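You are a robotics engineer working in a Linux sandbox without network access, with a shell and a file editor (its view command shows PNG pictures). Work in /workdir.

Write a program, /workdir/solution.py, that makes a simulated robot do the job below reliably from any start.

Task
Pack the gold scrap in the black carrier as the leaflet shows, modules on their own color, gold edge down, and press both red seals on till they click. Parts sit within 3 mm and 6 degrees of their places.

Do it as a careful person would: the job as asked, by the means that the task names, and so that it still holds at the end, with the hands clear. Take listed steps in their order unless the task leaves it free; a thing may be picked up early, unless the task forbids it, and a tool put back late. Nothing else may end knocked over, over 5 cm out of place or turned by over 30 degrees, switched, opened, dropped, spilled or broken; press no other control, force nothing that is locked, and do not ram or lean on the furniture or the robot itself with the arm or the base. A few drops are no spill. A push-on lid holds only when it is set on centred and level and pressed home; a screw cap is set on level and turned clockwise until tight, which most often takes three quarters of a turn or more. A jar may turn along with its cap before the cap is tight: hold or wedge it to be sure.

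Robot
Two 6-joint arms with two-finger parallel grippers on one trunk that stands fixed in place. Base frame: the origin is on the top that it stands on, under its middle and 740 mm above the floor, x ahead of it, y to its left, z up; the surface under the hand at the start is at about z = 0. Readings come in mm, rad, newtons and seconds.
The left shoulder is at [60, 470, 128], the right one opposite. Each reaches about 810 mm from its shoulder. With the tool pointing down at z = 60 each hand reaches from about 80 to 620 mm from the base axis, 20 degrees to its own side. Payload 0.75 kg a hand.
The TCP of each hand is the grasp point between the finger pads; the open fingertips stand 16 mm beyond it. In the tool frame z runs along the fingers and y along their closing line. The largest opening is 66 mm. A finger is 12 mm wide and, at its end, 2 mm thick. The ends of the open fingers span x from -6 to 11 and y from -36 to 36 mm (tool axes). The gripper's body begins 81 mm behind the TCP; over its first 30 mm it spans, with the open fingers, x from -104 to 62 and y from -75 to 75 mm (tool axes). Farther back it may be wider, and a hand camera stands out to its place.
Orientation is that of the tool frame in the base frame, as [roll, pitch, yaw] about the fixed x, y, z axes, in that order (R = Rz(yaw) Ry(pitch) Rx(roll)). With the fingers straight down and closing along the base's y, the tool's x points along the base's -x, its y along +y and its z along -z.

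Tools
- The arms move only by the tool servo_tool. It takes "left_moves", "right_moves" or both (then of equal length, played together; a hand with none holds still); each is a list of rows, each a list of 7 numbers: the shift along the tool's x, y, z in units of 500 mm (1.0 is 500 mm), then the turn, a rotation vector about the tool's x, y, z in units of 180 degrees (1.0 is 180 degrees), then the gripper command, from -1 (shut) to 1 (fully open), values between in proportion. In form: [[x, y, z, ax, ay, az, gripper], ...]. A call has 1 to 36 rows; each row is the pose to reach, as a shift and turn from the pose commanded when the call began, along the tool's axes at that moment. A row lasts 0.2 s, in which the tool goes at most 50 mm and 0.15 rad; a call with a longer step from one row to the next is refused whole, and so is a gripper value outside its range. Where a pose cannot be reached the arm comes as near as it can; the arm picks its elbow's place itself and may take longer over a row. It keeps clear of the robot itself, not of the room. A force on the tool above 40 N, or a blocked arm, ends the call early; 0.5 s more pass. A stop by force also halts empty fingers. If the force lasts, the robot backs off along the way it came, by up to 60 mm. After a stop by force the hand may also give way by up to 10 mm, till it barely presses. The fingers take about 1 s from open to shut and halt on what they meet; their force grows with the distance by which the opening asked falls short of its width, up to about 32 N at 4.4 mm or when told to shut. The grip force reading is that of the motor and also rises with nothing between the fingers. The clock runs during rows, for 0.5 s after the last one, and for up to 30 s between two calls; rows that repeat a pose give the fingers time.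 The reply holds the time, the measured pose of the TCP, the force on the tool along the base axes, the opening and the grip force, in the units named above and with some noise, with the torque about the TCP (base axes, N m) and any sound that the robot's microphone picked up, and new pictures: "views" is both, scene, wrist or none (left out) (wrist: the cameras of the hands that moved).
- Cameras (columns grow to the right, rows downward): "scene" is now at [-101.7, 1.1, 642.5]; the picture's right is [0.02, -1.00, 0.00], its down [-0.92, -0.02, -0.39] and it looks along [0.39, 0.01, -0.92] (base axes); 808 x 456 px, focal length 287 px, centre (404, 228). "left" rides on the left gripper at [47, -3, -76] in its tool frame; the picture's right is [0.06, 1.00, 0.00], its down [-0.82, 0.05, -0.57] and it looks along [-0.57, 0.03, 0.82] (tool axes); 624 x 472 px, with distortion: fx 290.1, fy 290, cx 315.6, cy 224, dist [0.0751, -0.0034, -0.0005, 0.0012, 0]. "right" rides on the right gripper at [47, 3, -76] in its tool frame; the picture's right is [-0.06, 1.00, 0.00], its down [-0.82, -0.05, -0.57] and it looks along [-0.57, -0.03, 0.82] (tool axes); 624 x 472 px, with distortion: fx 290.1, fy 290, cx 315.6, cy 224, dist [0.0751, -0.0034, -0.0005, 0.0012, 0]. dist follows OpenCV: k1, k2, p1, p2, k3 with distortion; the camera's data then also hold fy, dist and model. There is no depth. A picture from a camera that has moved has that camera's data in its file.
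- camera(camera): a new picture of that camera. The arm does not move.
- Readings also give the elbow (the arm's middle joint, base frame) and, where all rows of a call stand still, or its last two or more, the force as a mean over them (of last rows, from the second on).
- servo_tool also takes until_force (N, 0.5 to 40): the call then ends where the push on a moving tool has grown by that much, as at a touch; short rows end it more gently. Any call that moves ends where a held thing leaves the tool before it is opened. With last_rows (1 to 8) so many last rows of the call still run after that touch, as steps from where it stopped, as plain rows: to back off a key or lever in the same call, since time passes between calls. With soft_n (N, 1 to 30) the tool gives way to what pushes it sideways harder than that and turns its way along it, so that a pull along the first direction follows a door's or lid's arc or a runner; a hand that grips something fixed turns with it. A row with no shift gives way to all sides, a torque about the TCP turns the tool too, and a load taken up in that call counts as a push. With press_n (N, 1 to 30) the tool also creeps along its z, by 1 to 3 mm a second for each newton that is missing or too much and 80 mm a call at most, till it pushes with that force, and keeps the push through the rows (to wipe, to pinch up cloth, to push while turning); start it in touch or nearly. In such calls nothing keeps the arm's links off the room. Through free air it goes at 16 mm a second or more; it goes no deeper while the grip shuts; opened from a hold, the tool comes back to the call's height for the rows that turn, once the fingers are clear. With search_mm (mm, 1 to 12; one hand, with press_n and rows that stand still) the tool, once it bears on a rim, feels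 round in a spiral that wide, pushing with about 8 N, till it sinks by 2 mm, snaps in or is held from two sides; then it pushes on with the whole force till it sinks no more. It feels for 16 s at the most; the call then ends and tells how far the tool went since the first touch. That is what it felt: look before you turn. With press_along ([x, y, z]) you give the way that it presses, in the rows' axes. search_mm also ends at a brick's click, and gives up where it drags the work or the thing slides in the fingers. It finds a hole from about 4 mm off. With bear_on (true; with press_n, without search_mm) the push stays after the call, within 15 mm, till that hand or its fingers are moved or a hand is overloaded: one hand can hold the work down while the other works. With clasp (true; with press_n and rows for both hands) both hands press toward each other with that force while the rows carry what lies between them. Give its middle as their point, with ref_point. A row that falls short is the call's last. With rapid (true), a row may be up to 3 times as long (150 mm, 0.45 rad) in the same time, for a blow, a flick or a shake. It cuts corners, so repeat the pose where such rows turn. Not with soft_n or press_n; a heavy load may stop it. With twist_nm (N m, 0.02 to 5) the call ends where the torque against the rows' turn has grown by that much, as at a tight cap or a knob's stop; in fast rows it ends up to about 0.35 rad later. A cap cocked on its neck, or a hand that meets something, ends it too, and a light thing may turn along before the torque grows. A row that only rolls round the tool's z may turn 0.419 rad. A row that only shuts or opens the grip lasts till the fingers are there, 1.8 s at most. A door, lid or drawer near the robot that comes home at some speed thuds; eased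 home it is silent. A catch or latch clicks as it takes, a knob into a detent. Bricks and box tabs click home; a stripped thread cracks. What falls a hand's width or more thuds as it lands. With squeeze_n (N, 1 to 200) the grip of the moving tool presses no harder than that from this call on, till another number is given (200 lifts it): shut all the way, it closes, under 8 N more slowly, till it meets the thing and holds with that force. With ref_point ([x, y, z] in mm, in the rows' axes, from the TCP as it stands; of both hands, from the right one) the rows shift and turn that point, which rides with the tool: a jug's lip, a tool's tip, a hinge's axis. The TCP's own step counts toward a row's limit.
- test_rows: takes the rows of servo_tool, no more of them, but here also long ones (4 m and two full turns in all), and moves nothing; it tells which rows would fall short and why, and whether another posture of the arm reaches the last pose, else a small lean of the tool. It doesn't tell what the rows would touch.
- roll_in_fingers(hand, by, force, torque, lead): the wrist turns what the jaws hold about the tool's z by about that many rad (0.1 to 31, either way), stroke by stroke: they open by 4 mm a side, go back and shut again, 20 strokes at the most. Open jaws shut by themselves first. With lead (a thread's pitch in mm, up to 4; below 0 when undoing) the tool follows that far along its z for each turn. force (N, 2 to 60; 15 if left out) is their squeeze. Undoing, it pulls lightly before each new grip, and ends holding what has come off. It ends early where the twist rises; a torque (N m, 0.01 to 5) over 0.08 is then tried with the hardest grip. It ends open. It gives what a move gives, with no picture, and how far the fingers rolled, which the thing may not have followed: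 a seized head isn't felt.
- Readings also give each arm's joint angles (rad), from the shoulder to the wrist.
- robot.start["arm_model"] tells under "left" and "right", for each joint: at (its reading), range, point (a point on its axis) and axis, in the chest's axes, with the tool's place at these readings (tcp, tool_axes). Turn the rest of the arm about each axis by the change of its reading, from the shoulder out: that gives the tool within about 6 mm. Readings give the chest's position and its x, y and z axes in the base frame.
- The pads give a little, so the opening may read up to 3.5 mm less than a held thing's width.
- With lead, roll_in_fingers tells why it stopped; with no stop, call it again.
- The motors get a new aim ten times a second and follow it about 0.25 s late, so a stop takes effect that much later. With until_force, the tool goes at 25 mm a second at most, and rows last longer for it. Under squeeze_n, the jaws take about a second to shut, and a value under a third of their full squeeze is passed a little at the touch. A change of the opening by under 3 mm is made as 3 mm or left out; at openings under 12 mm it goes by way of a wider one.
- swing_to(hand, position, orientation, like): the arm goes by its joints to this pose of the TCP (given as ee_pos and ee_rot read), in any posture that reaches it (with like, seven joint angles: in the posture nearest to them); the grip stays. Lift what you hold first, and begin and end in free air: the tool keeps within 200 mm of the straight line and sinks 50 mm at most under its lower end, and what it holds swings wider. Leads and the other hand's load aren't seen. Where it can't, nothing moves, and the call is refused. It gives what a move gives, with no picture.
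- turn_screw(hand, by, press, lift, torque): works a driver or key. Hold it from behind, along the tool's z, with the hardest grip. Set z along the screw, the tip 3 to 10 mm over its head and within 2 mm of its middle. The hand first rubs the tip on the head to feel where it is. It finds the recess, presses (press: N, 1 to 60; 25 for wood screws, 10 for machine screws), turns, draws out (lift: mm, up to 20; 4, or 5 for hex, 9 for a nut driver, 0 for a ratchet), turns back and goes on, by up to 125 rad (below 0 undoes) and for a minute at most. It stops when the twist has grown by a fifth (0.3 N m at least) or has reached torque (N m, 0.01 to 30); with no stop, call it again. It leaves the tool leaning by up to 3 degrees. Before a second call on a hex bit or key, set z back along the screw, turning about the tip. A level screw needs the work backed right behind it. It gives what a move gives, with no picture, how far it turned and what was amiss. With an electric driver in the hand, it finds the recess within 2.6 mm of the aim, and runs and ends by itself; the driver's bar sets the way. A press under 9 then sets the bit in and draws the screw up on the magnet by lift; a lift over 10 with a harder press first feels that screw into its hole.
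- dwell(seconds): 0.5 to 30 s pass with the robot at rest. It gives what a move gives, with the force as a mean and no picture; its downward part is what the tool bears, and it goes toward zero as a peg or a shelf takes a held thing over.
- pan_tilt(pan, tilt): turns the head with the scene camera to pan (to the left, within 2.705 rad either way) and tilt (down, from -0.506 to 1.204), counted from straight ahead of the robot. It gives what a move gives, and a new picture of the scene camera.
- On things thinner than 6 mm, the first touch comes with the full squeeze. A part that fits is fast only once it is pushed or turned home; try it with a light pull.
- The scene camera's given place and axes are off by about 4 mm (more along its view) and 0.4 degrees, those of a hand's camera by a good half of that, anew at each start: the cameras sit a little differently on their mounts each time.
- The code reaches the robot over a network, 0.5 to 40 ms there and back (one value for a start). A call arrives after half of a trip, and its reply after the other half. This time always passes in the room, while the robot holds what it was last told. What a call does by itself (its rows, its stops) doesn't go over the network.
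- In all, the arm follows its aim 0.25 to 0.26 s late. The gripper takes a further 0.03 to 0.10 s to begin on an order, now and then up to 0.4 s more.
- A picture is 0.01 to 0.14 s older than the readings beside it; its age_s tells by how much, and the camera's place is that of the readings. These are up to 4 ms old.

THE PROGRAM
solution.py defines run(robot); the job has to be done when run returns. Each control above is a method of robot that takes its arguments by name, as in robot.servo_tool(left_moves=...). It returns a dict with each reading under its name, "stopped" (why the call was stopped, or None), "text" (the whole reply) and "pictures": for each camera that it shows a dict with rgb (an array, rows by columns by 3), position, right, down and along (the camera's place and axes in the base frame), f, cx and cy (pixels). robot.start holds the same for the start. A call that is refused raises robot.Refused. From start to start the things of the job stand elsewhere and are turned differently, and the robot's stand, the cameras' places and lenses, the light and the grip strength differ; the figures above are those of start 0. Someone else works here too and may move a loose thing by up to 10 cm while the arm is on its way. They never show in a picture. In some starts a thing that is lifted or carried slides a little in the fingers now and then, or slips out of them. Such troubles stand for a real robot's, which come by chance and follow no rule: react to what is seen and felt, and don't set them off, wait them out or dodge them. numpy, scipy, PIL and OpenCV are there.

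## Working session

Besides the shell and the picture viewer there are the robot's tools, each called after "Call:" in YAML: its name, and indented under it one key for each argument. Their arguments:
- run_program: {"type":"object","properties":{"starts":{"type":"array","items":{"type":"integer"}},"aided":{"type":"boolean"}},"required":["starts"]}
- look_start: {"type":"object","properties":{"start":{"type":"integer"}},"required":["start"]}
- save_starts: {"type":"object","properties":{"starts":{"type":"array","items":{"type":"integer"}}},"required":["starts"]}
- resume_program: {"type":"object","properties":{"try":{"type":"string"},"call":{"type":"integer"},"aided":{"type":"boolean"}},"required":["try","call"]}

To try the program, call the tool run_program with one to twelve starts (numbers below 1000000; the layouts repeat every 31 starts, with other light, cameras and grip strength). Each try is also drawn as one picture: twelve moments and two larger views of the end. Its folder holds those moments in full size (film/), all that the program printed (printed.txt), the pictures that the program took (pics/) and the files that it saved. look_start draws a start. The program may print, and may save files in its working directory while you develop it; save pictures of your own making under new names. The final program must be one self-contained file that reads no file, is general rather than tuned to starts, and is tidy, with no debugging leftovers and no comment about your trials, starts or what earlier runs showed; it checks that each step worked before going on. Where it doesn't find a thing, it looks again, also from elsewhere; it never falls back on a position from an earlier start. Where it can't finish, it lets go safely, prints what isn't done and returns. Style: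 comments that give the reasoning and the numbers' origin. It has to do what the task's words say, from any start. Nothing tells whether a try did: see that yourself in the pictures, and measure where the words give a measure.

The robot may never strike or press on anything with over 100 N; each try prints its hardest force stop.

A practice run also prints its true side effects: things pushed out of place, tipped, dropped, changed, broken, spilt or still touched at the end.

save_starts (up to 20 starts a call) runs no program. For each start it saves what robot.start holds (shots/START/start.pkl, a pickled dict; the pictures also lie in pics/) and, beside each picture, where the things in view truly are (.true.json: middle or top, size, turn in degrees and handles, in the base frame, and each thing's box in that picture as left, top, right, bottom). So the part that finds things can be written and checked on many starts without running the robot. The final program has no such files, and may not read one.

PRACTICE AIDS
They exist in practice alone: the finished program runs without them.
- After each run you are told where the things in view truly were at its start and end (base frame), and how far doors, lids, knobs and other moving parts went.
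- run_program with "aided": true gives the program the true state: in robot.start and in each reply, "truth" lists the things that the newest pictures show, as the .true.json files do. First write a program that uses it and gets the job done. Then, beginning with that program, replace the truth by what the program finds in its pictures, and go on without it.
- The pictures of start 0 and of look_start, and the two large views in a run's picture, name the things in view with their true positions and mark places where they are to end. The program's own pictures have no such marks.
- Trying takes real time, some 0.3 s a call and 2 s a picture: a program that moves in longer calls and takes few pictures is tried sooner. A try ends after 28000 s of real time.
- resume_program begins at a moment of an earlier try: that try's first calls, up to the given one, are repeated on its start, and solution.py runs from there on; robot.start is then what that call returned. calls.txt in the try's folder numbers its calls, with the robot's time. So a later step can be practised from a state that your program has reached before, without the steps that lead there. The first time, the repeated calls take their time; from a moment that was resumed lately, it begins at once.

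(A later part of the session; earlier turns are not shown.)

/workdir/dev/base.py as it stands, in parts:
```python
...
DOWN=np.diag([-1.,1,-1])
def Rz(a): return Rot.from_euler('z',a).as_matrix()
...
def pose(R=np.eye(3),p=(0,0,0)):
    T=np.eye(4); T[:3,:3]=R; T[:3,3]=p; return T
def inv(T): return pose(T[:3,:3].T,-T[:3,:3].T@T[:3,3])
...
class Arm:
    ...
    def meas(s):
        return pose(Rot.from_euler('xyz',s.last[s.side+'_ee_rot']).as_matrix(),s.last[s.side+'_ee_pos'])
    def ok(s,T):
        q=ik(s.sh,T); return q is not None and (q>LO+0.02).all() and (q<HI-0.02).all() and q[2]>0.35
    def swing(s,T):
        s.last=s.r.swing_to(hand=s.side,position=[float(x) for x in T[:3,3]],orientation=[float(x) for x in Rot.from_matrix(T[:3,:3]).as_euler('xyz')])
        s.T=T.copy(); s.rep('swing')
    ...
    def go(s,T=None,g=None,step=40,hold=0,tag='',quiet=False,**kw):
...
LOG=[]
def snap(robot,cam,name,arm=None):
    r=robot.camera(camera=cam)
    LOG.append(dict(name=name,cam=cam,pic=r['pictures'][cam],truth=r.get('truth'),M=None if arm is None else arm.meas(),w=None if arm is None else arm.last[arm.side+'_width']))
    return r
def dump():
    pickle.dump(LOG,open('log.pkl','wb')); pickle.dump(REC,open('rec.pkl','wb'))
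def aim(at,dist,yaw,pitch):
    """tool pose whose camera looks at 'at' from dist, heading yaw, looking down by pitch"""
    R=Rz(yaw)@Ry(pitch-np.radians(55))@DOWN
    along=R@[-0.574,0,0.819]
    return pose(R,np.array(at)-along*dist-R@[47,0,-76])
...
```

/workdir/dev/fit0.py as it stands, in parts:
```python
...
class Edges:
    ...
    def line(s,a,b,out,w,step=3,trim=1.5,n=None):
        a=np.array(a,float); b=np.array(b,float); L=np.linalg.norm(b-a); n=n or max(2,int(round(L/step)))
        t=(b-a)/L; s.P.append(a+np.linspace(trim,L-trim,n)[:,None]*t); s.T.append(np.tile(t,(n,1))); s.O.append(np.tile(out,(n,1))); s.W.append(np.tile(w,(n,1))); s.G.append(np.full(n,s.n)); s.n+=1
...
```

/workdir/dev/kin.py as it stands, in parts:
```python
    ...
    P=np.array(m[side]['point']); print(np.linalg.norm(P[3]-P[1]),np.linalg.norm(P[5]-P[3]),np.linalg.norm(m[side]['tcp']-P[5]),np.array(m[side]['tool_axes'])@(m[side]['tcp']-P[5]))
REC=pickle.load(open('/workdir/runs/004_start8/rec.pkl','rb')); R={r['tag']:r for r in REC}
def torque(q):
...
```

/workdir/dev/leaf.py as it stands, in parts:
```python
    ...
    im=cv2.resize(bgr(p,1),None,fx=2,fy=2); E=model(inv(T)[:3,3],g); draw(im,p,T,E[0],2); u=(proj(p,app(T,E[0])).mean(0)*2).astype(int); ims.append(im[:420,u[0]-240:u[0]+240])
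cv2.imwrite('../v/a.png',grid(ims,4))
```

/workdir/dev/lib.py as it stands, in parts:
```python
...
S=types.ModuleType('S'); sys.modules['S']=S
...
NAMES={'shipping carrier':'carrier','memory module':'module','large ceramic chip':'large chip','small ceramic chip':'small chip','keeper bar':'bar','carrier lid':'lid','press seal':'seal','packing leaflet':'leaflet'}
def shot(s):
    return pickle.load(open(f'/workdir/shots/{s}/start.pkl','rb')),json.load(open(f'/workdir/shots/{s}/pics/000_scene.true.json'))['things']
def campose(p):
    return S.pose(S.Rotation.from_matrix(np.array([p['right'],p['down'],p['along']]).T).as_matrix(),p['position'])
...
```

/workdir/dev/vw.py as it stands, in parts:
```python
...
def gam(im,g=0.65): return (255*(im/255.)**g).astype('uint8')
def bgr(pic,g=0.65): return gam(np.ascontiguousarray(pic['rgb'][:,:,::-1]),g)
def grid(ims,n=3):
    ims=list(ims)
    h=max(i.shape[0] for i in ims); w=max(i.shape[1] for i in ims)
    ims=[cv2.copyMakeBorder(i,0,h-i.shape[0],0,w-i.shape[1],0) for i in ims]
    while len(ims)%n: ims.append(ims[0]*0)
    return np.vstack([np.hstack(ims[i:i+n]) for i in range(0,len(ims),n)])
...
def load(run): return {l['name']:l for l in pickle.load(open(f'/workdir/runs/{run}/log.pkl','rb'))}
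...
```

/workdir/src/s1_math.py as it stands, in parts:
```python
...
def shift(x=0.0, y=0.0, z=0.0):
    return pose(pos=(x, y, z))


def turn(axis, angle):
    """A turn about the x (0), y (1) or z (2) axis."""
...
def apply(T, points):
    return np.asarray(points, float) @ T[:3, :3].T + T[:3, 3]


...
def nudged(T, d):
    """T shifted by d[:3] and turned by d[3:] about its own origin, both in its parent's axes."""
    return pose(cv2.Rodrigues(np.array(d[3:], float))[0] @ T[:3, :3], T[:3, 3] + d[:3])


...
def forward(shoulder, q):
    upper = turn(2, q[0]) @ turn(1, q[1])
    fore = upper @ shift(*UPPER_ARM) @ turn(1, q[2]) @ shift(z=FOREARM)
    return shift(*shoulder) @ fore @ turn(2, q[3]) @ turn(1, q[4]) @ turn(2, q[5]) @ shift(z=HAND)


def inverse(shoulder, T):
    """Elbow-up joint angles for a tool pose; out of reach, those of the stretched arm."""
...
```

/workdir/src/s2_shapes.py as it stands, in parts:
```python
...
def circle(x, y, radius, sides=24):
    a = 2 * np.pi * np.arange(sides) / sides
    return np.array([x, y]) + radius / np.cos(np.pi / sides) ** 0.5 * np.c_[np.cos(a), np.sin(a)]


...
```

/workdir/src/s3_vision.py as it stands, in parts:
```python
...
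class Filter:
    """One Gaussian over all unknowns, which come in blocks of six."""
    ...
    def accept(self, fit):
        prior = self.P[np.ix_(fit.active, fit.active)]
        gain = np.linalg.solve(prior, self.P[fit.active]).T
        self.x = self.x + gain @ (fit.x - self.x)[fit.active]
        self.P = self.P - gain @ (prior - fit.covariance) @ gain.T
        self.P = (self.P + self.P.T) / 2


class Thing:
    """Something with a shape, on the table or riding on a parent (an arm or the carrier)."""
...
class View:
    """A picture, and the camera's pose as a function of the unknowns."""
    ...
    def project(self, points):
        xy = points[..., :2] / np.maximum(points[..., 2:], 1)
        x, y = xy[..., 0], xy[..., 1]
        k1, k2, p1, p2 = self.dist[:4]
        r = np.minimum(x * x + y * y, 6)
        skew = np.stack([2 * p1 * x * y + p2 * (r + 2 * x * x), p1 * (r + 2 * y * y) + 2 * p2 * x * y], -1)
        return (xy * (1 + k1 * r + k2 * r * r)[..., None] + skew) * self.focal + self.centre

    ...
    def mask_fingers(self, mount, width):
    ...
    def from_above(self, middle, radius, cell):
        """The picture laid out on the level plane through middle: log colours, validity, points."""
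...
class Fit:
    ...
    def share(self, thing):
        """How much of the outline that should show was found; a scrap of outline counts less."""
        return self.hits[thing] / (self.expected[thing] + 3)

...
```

View /workdir/v/a.png

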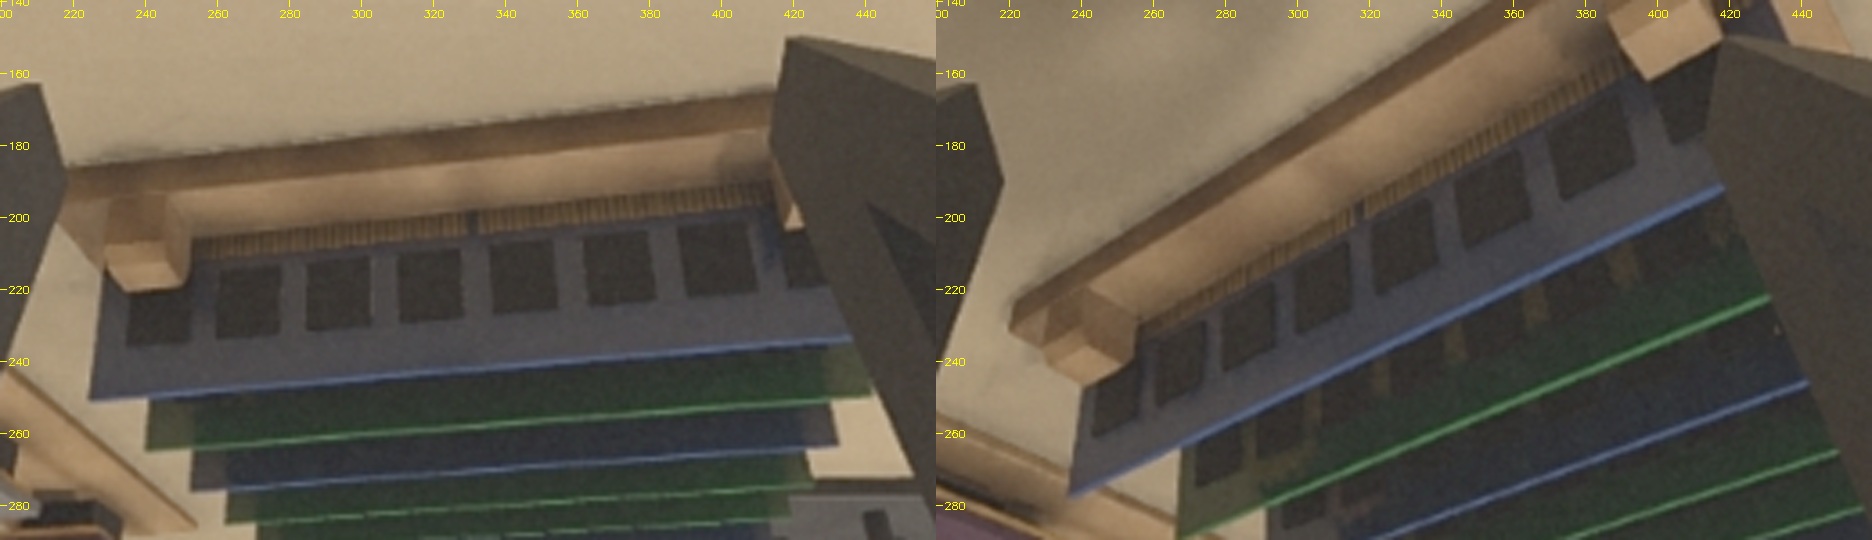

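```bash
cd /workdir/dev; cat > t2.py <<'E'
from lib import *
L=load('004_start8')
d,truth=shot(8)
mods=sorted([o['centre'] for o in truth if 'module' in o['name']],key=lambda c:c[1]); print(mods)
print([(o['centre'],o['yaw']) for o in truth if 'chip' in o['name']])
mid=np.mean(mods,0); out=[]
off=np.array([-6,-3,4,36,-20,34])*1e-3; sh=np.array([60,-470,128.])
for n,z in (('rk0',8),('rk0',20),('rk5',8)):
    p=L[n]['pic']; C=campose(p); M=L[n]['M']
    C=S.forward(sh,S.inverse(sh,M)+off)@S.inv(M)@C
    K=S.Filter(); blk=K.add([3,3,3,.01,.01,.01])
    view=S.View(p,lambda x=None:C@S.nudged(S.EYE,(K.x if x is None else x)[blk]),blk)
    view.mask_fingers(S.inv(M)@campose(p),66)
    th=[S.Thing(K,('blue','green','blue','green','green','blue')[i]+' module',S.shift(c[0],c[1],8),[.5,.5,.1,.01,.001,.003]) for i,c in enumerate(mods)]
    th+=[S.Thing(K,NAMES[o['name']],S.shift(*o['centre'][:2],16)@S.turn(2,o['yaw']*S.DEG),[.4,.4,.1,.001,.001,.01]) for o in truth if 'chip' in o['name']]
    f=S.Fit(K,view,th,th,reaches=(8,5,3,2)); K.accept(f); print([round(f.share(t),2) for t in th],f.surprise,K.x[blk])
    logs,valid,g=view.from_above(np.r_[mid[0]+40,mid[1],z],150,0.5)
    im=gam(np.clip(np.exp(logs)-8,0,255)[::-1,:,::-1].astype('uint8'),.7).copy()
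    for k in range(-140,200,20):
        u=int((k-40+150)*2); cv2.line(im,(u,0),(u,8),(0,255,255)); cv2.putText(im,str(k),(u-10,20),0,.35,(0,255,255))
        v=int((150-k)*2); cv2.line(im,(0,v),(8,v),(0,255,255)); cv2.putText(im,str(k),(10,v+3),0,.35,(0,255,255))
    out.append(im)
cv2.imwrite('../v/a.png',grid(out,3))
E
python3 t2.py
```

```text
[[285.0, -335.0, 23.0], [285.0, -309.0, 23.0], [285.0, -283.0, 23.0], [285.0, -257.0, 23.0], [285.0, -231.0, 23.0], [285.0, -205.0, 23.0]]
[([435.0, -172.0, 20.0], -94.0), ([425.0, -312.0, 20.0], -92.0), ([430.0, -245.0, 20.0], -90.0), ([436.0, -383.0, 20.0], -78.0)]
[0.5, 0.54, 0.54, 0.61, 0.63, 0.64, 0.9, 0.97, 0.58, 0.45] 2.962250889003609 [-2.46  0.25  1.22  0.01 -0.    0.  ]
[0.5, 0.54, 0.54, 0.61, 0.63, 0.64, 0.9, 0.97, 0.58, 0.45] 2.962250889003609 [-2.46  0.25  1.22  0.01 -0.    0.  ]
[0.19, 0.03, 0.06, 0.0, 0.0, 0.0, 0.0, 0.72, 0.33, 0.45] 6.404169362545345 [ 3.6  -5.73 -4.38 -0.02 -0.04  0.01]
```

View /workdir/v/a.png

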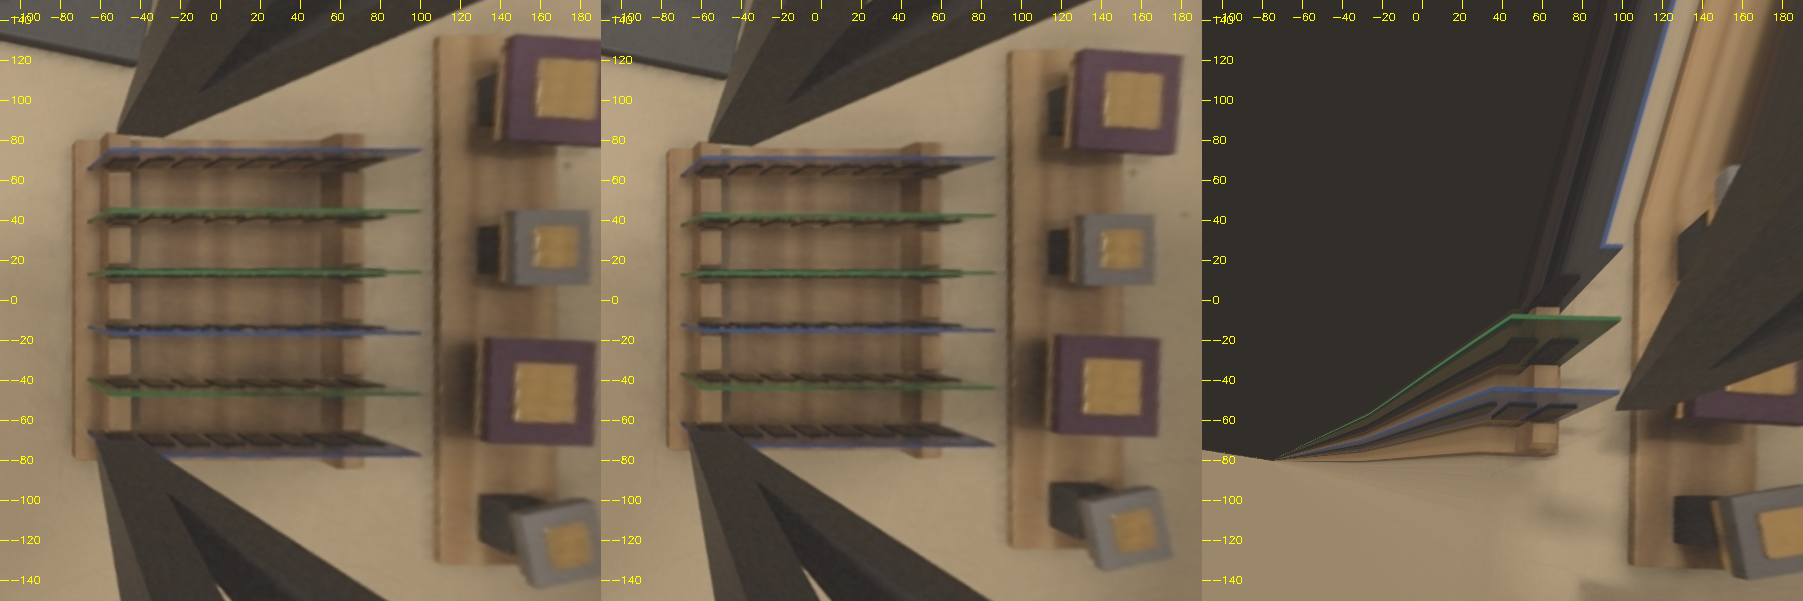

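```bash
cd /workdir; cat dev/base.py > solution.py; cat >> solution.py <<'E'
def run(robot):
    R=Arm(robot,'right'); L=Arm(robot,'left')
    L.swing(pose(Rz(0.3)@DOWN,[240,530,260])); R.swing(pose(Rz(-0.3)@DOWN,[240,-530,260]))
    r=robot.pan_tilt(pan=0,tilt=1.15); truth=r['truth']
    LOG.append(dict(name='s',cam='scene',pic=r['pictures']['scene'],truth=truth))
    things=truth if isinstance(truth,list) else truth['things']
    tipped=[o for o in things if 'chip' in o['name'] and o['tilt']>10]
    for o in tipped[:1]:
        k=0
        for yaw,pitch,d in ((0,55,170),(0.8,40,170),(1.5,35,160),(-0.7,45,170),(0.3,85,170)):
            T=aim(o['centre'],d,yaw,np.radians(pitch))
            if R.ok(T) and T[2,3]>60:
                R.go(up(T,90),quiet=True); R.go(T,hold=1,quiet=True); snap(robot,'right',f't{k}',R); k+=1; R.go(up(T,90),quiet=True)
    R.go(pose(DOWN,[240,-400,260]),quiet=True)
    L.swing(pose(DOWN,[230,130,150]))
    R.swing(aim([230,130,250],330,np.pi/2,np.radians(5)))
    for k,yaw in enumerate((0,-np.pi/2)):
        L.go(pose(Rz(yaw)@DOWN,[230,130,150]),hold=1,quiet=True); snap(robot,'right',f'g{k}',R); LOG[-1]['other']=L.meas()
    dump()
def up(T,h): U=T.copy(); U[2,3]+=h; return U
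E
```

```text
(no output)
```

Call:
run_program:
  starts: [7,21,25]
  aided: true

```text
start 7: the program ran to its end; ended at 33 s after 24 calls; force stops 0; side effects: none; picture: runs/009_start7/film.png
truly, at the start (base frame, mm): shipping carrier middle [232.0, 19.0, 26.0], turned 98.0 degrees; memory module middle [285.0, -231.0, 23.0], turned -90.0 degrees; memory module middle [285.0, -309.0, 23.0], turned -90.0 degrees; memory module middle [285.0, -257.0, 23.0], turned -90.0 degrees; memory module middle [285.0, -335.0, 23.0], turned -90.0 degrees; memory module middle [285.0, -205.0, 23.0], turned -90.0 degrees; memory module middle [285.0, -283.0, 23.0], turned -90.0 degrees; large ceramic chip middle [430.0, -170.0, 20.0], turned -90.0 degrees; large ceramic chip middle [430.0, -314.0, 20.0], turned -87.0 degrees; small ceramic chip middle [432.0, -227.0, 17.0], turned -96.0 degrees; small ceramic chip middle [425.0, -385.0, 20.0], turned -95.0 degrees; keeper bar middle [417.0, 117.0, 8.0], turned 77.0 degrees; carrier lid middle [328.0, 314.0, 37.0], turned -174.0 degrees; press seal middle [372.0, -7.0, 9.0], turned 89.0 degrees; press seal middle [368.0, -91.0, 9.0], turned 87.0 degrees; packing leaflet middle [619.0, 20.0, 133.0], turned -90.0 degrees
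truly, at the end (base frame, mm): shipping carrier middle [232.0, 19.0, 26.0], turned 98.0 degrees; memory module middle [285.0, -231.0, 23.0], turned -90.0 degrees; memory module middle [285.0, -309.0, 23.0], turned -90.0 degrees; memory module middle [285.0, -257.0, 23.0], turned -90.0 degrees; memory module middle [285.0, -335.0, 23.0], turned -90.0 degrees; memory module middle [285.0, -205.0, 23.0], turned -90.0 degrees; memory module middle [285.0, -283.0, 23.0], turned -90.0 degrees; large ceramic chip middle [430.0, -170.0, 20.0], turned -90.0 degrees; small ceramic chip middle [432.0, -227.0, 17.0], turned -96.0 degrees; small ceramic chip middle [425.0, -385.0, 20.0], turned -95.0 degrees; keeper bar middle [417.0, 117.0, 8.0], turned 77.0 degrees; carrier lid middle [328.0, 314.0, 37.0], turned -174.0 degrees; press seal middle [372.0, -7.0, 9.0], turned 89.0 degrees; press seal middle [368.0, -91.0, 9.0], turned 87.0 degrees; packing leaflet middle [619.0, 20.0, 133.0], turned -90.0 degrees
l swing t 2.2 cmd [240. 530. 260.] err [ 2.1 -0.7 -2.1] dq [ -8.7  11.4  -0.3   1.7  -1.2 -10.1] F [1.3, 1.0, 1.0] w 65.9 0.1
r swing t 4.1 cmd [ 240. -530.  260.] err [ 1.7  0.2 -2.2] dq [ 2.3 10.   1.   1.4 -2.   3.1] F [1.2, 0.2, 1.5] w 65.9 0.1
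UNREACHABLE [ 420.36 -230.6   187.05] [0.53 0.66 0.81 0.14 2.18 0.28]
UNREACHABLE [ 420.36 -230.6   187.05] [0.53 0.66 0.81 0.14 2.18 0.28]
l swing t 26.8 cmd [230. 130. 150.] err [-1.2  5.  -7.2] dq [ 2.4  5.6 17.6  1.3  1.4  2.7] F [-0.4, 2.7, -1.3] w 65.9 0.1
r swing t 28.6 cmd [ 230.  -110.4  265.8] err [ 0.9 -1.6 -4.4] dq [ -2.7   5.5   0.7 -12.8   8.8  10.5] F [0.0, -0.2, 1.2] w 65.9 0.1

start 21: the program ran to its end; ended at 34 s after 26 calls; force stops 0; side effects: none; picture: runs/009_start21/film.png
truly, at the start (base frame, mm): shipping carrier middle [173.0, 23.0, 26.0], turned -79.0 degrees; memory module middle [285.0, -231.0, 23.0], turned -90.0 degrees; memory module middle [285.0, -309.0, 23.0], turned -90.0 degrees; memory module middle [285.0, -257.0, 23.0], turned -90.0 degrees; memory module middle [285.0, -335.0, 23.0], turned -90.0 degrees; memory module middle [285.0, -205.0, 23.0], turned -90.0 degrees; memory module middle [285.0, -283.0, 23.0], turned -90.0 degrees; large ceramic chip middle [430.0, -170.0, 20.0], turned -90.0 degrees; large ceramic chip middle [433.0, -319.0, 20.0], turned -95.0 degrees; small ceramic chip middle [430.0, -260.0, 19.0], turned -84.0 degrees; small ceramic chip middle [445.0, -384.0, 19.0], turned -91.0 degrees; keeper bar middle [372.0, 158.0, 8.0], turned -47.0 degrees; carrier lid middle [333.0, 337.0, 37.0], turned 177.0 degrees; press seal middle [452.0, 22.0, 9.0], turned 140.0 degrees; press seal middle [490.0, -103.0, 9.0], turned -155.0 degrees; packing leaflet middle [619.0, 20.0, 133.0], turned -90.0 degrees
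truly, at the end (base frame, mm): shipping carrier middle [173.0, 23.0, 26.0], turned -79.0 degrees; memory module middle [285.0, -231.0, 23.0], turned -90.0 degrees; memory module middle [285.0, -309.0, 23.0], turned -90.0 degrees; memory module middle [285.0, -257.0, 23.0], turned -90.0 degrees; memory module middle [285.0, -335.0, 23.0], turned -90.0 degrees; memory module middle [285.0, -205.0, 23.0], turned -90.0 degrees; memory module middle [285.0, -283.0, 23.0], turned -90.0 degrees; large ceramic chip middle [430.0, -170.0, 20.0], turned -90.0 degrees; small ceramic chip middle [430.0, -260.0, 19.0], turned -84.0 degrees; small ceramic chip middle [445.0, -384.0, 19.0], turned -91.0 degrees; keeper bar middle [372.0, 158.0, 8.0], turned -47.0 degrees; carrier lid middle [333.0, 337.0, 37.0], turned 177.0 degrees; press seal middle [452.0, 22.0, 9.0], turned 140.0 degrees; press seal middle [490.0, -103.0, 9.0], turned -155.0 degrees; packing leaflet middle [619.0, 20.0, 133.0], turned -90.0 degrees
l swing t 2.4 cmd [240. 530. 260.] err [ 0.9 -0.6 -1.8] dq [-4.3  9.2  0.2 -0.2  2.6 -2.9] F [0.8, -0.4, 1.0] w 65.9 0.1
r swing t 4.2 cmd [ 240. -530.  260.] err [ 1.3  0.3 -2.4] dq [ 3.4 11.8  0.5  0.2  1.7 -3. ] F [1.7, 0.9, 2.3] w 65.9 0.0
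l swing t 28.3 cmd [230. 130. 150.] err [-1.7  5.3 -7.3] dq [ 1.2  5.3 18.4  2.1  2.7 -0.8] F [-1.3, 2.4, -1.0] w 65.9 0.0
r swing t 30.1 cmd [ 230.  -110.4  265.8] err [ 1.7 -2.1 -3. ] dq [-6.3  2.   2.8 -6.4  5.5  5.8] F [0.1, 0.4, 0.1] w 65.9 0.0

start 25: the program ran to its end; ended at 33 s after 26 calls; force stops 0; side effects: none; picture: runs/009_start25/film.png
truly, at the start (base frame, mm): shipping carrier middle [282.0, -104.0, 26.0], turned 171.0 degrees; memory module middle [285.0, -331.0, 23.0], turned -90.0 degrees; memory module middle [285.0, -409.0, 23.0], turned -90.0 degrees; memory module middle [285.0, -357.0, 23.0], turned -90.0 degrees; memory module middle [285.0, -435.0, 23.0], turned -90.0 degrees; memory module middle [285.0, -305.0, 23.0], turned -90.0 degrees; memory module middle [285.0, -383.0, 23.0], turned -90.0 degrees; large ceramic chip middle [428.0, -278.0, 20.0], turned -83.0 degrees; large ceramic chip middle [431.0, -420.0, 20.0], turned -93.0 degrees; small ceramic chip middle [435.0, -363.0, 17.0], turned -86.0 degrees; small ceramic chip middle [420.0, -481.0, 20.0], turned -95.0 degrees; keeper bar middle [225.0, 72.0, 8.0], turned -5.0 degrees; carrier lid middle [226.0, 269.0, 37.0], turned -179.0 degrees; press seal middle [450.0, 92.0, 9.0], turned -78.0 degrees; press seal middle [504.0, -270.0, 9.0], turned -147.0 degrees
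truly, at the end (base frame, mm): shipping carrier middle [282.0, -104.0, 26.0], turned 171.0 degrees; memory module middle [285.0, -331.0, 23.0], turned -90.0 degrees; memory module middle [285.0, -409.0, 23.0], turned -90.0 degrees; memory module middle [285.0, -357.0, 23.0], turned -90.0 degrees; memory module middle [285.0, -435.0, 23.0], turned -90.0 degrees; memory module middle [285.0, -305.0, 23.0], turned -90.0 degrees; memory module middle [285.0, -383.0, 23.0], turned -90.0 degrees; large ceramic chip middle [428.0, -278.0, 20.0], turned -83.0 degrees; large ceramic chip middle [431.0, -420.0, 20.0], turned -93.0 degrees; small ceramic chip middle [420.0, -481.0, 20.0], turned -95.0 degrees; keeper bar middle [225.0, 72.0, 8.0], turned -5.0 degrees; carrier lid middle [226.0, 269.0, 37.0], turned -179.0 degrees; press seal middle [450.0, 92.0, 9.0], turned -78.0 degrees; press seal middle [504.0, -270.0, 9.0], turned -147.0 degrees; packing leaflet middle [600.0, 4.0, 133.0], turned -89.0 degrees
l swing t 1.4 cmd [240. 530. 260.] err [ 1.5 -1.1 -1.6] dq [-9.8 10.7 -1.5  1.8  2.7 -6.1] F [1.3, -0.4, 1.9] w 66.0 0.2
r swing t 2.8 cmd [ 240. -530.  260.] err [ 1.2  0.6 -2.3] dq [ 4.7 13.9 -1.1  0.3  5.2  3.3] F [2.1, 0.0, 1.1] w 66.0 0.1
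l swing t 26.8 cmd [230. 130. 150.] err [-1.9  5.  -6.4] dq [ 1.8  4.5 16.3 -0.7  4.7 -1.5] F [-1.4, 2.6, -0.9] w 66.0 0.1
r swing t 28.5 cmd [ 230.  -110.4  265.8] err [ 1.8 -2.7 -3.9] dq [ -6.2   1.2   5.  -10.1   4.7   8.9] F [-0.2, -0.4, 1.2] w 66.0 0.1
```

```bash
cd /workdir/dev; python3 - <<'E'
from lib import *
ims=[]
for r in ('009_start7','009_start21'):
    L=load(r); print(list(L))
    for n in ('t0','t1','t2','t3'):
        if n in L: ims.append(cv2.resize(bgr(L[n]['pic'])[140:310,200:430],None,fx=2,fy=2,interpolation=cv2.INTER_CUBIC)[::-1,::-1])
top=grid(ims,4)
L=load('009_start7'); g=[]
for n in ('g0','g1'):
    p=L[n]['pic']; im=bgr(p,0.5); view=S.View(p,None,None); X=S.inv(campose(p))@L[n]['other']
    for x in range(-120,121,20):
        for z in range(-200,21,20):
            u=view.project(S.apply(X,[[x,0,z] if n=='g0' else [0,x,z]]))[0]; cv2.circle(im,tuple(int(c) for c in u),1,(0,255,255) if x and z else (0,0,255),-1)
    g.append(cv2.resize(im[20:400,130:500],None,fx=1.7,fy=1.7)[::-1,::-1])
cv2.imwrite('../v/a.png',top); cv2.imwrite('../v/b.png',grid(g,2))
E
```

```text
['s', 't0', 't1', 't2', 't3', 'g0', 'g1']
['s', 't0', 't1', 't2', 't3', 'g0', 'g1']
```

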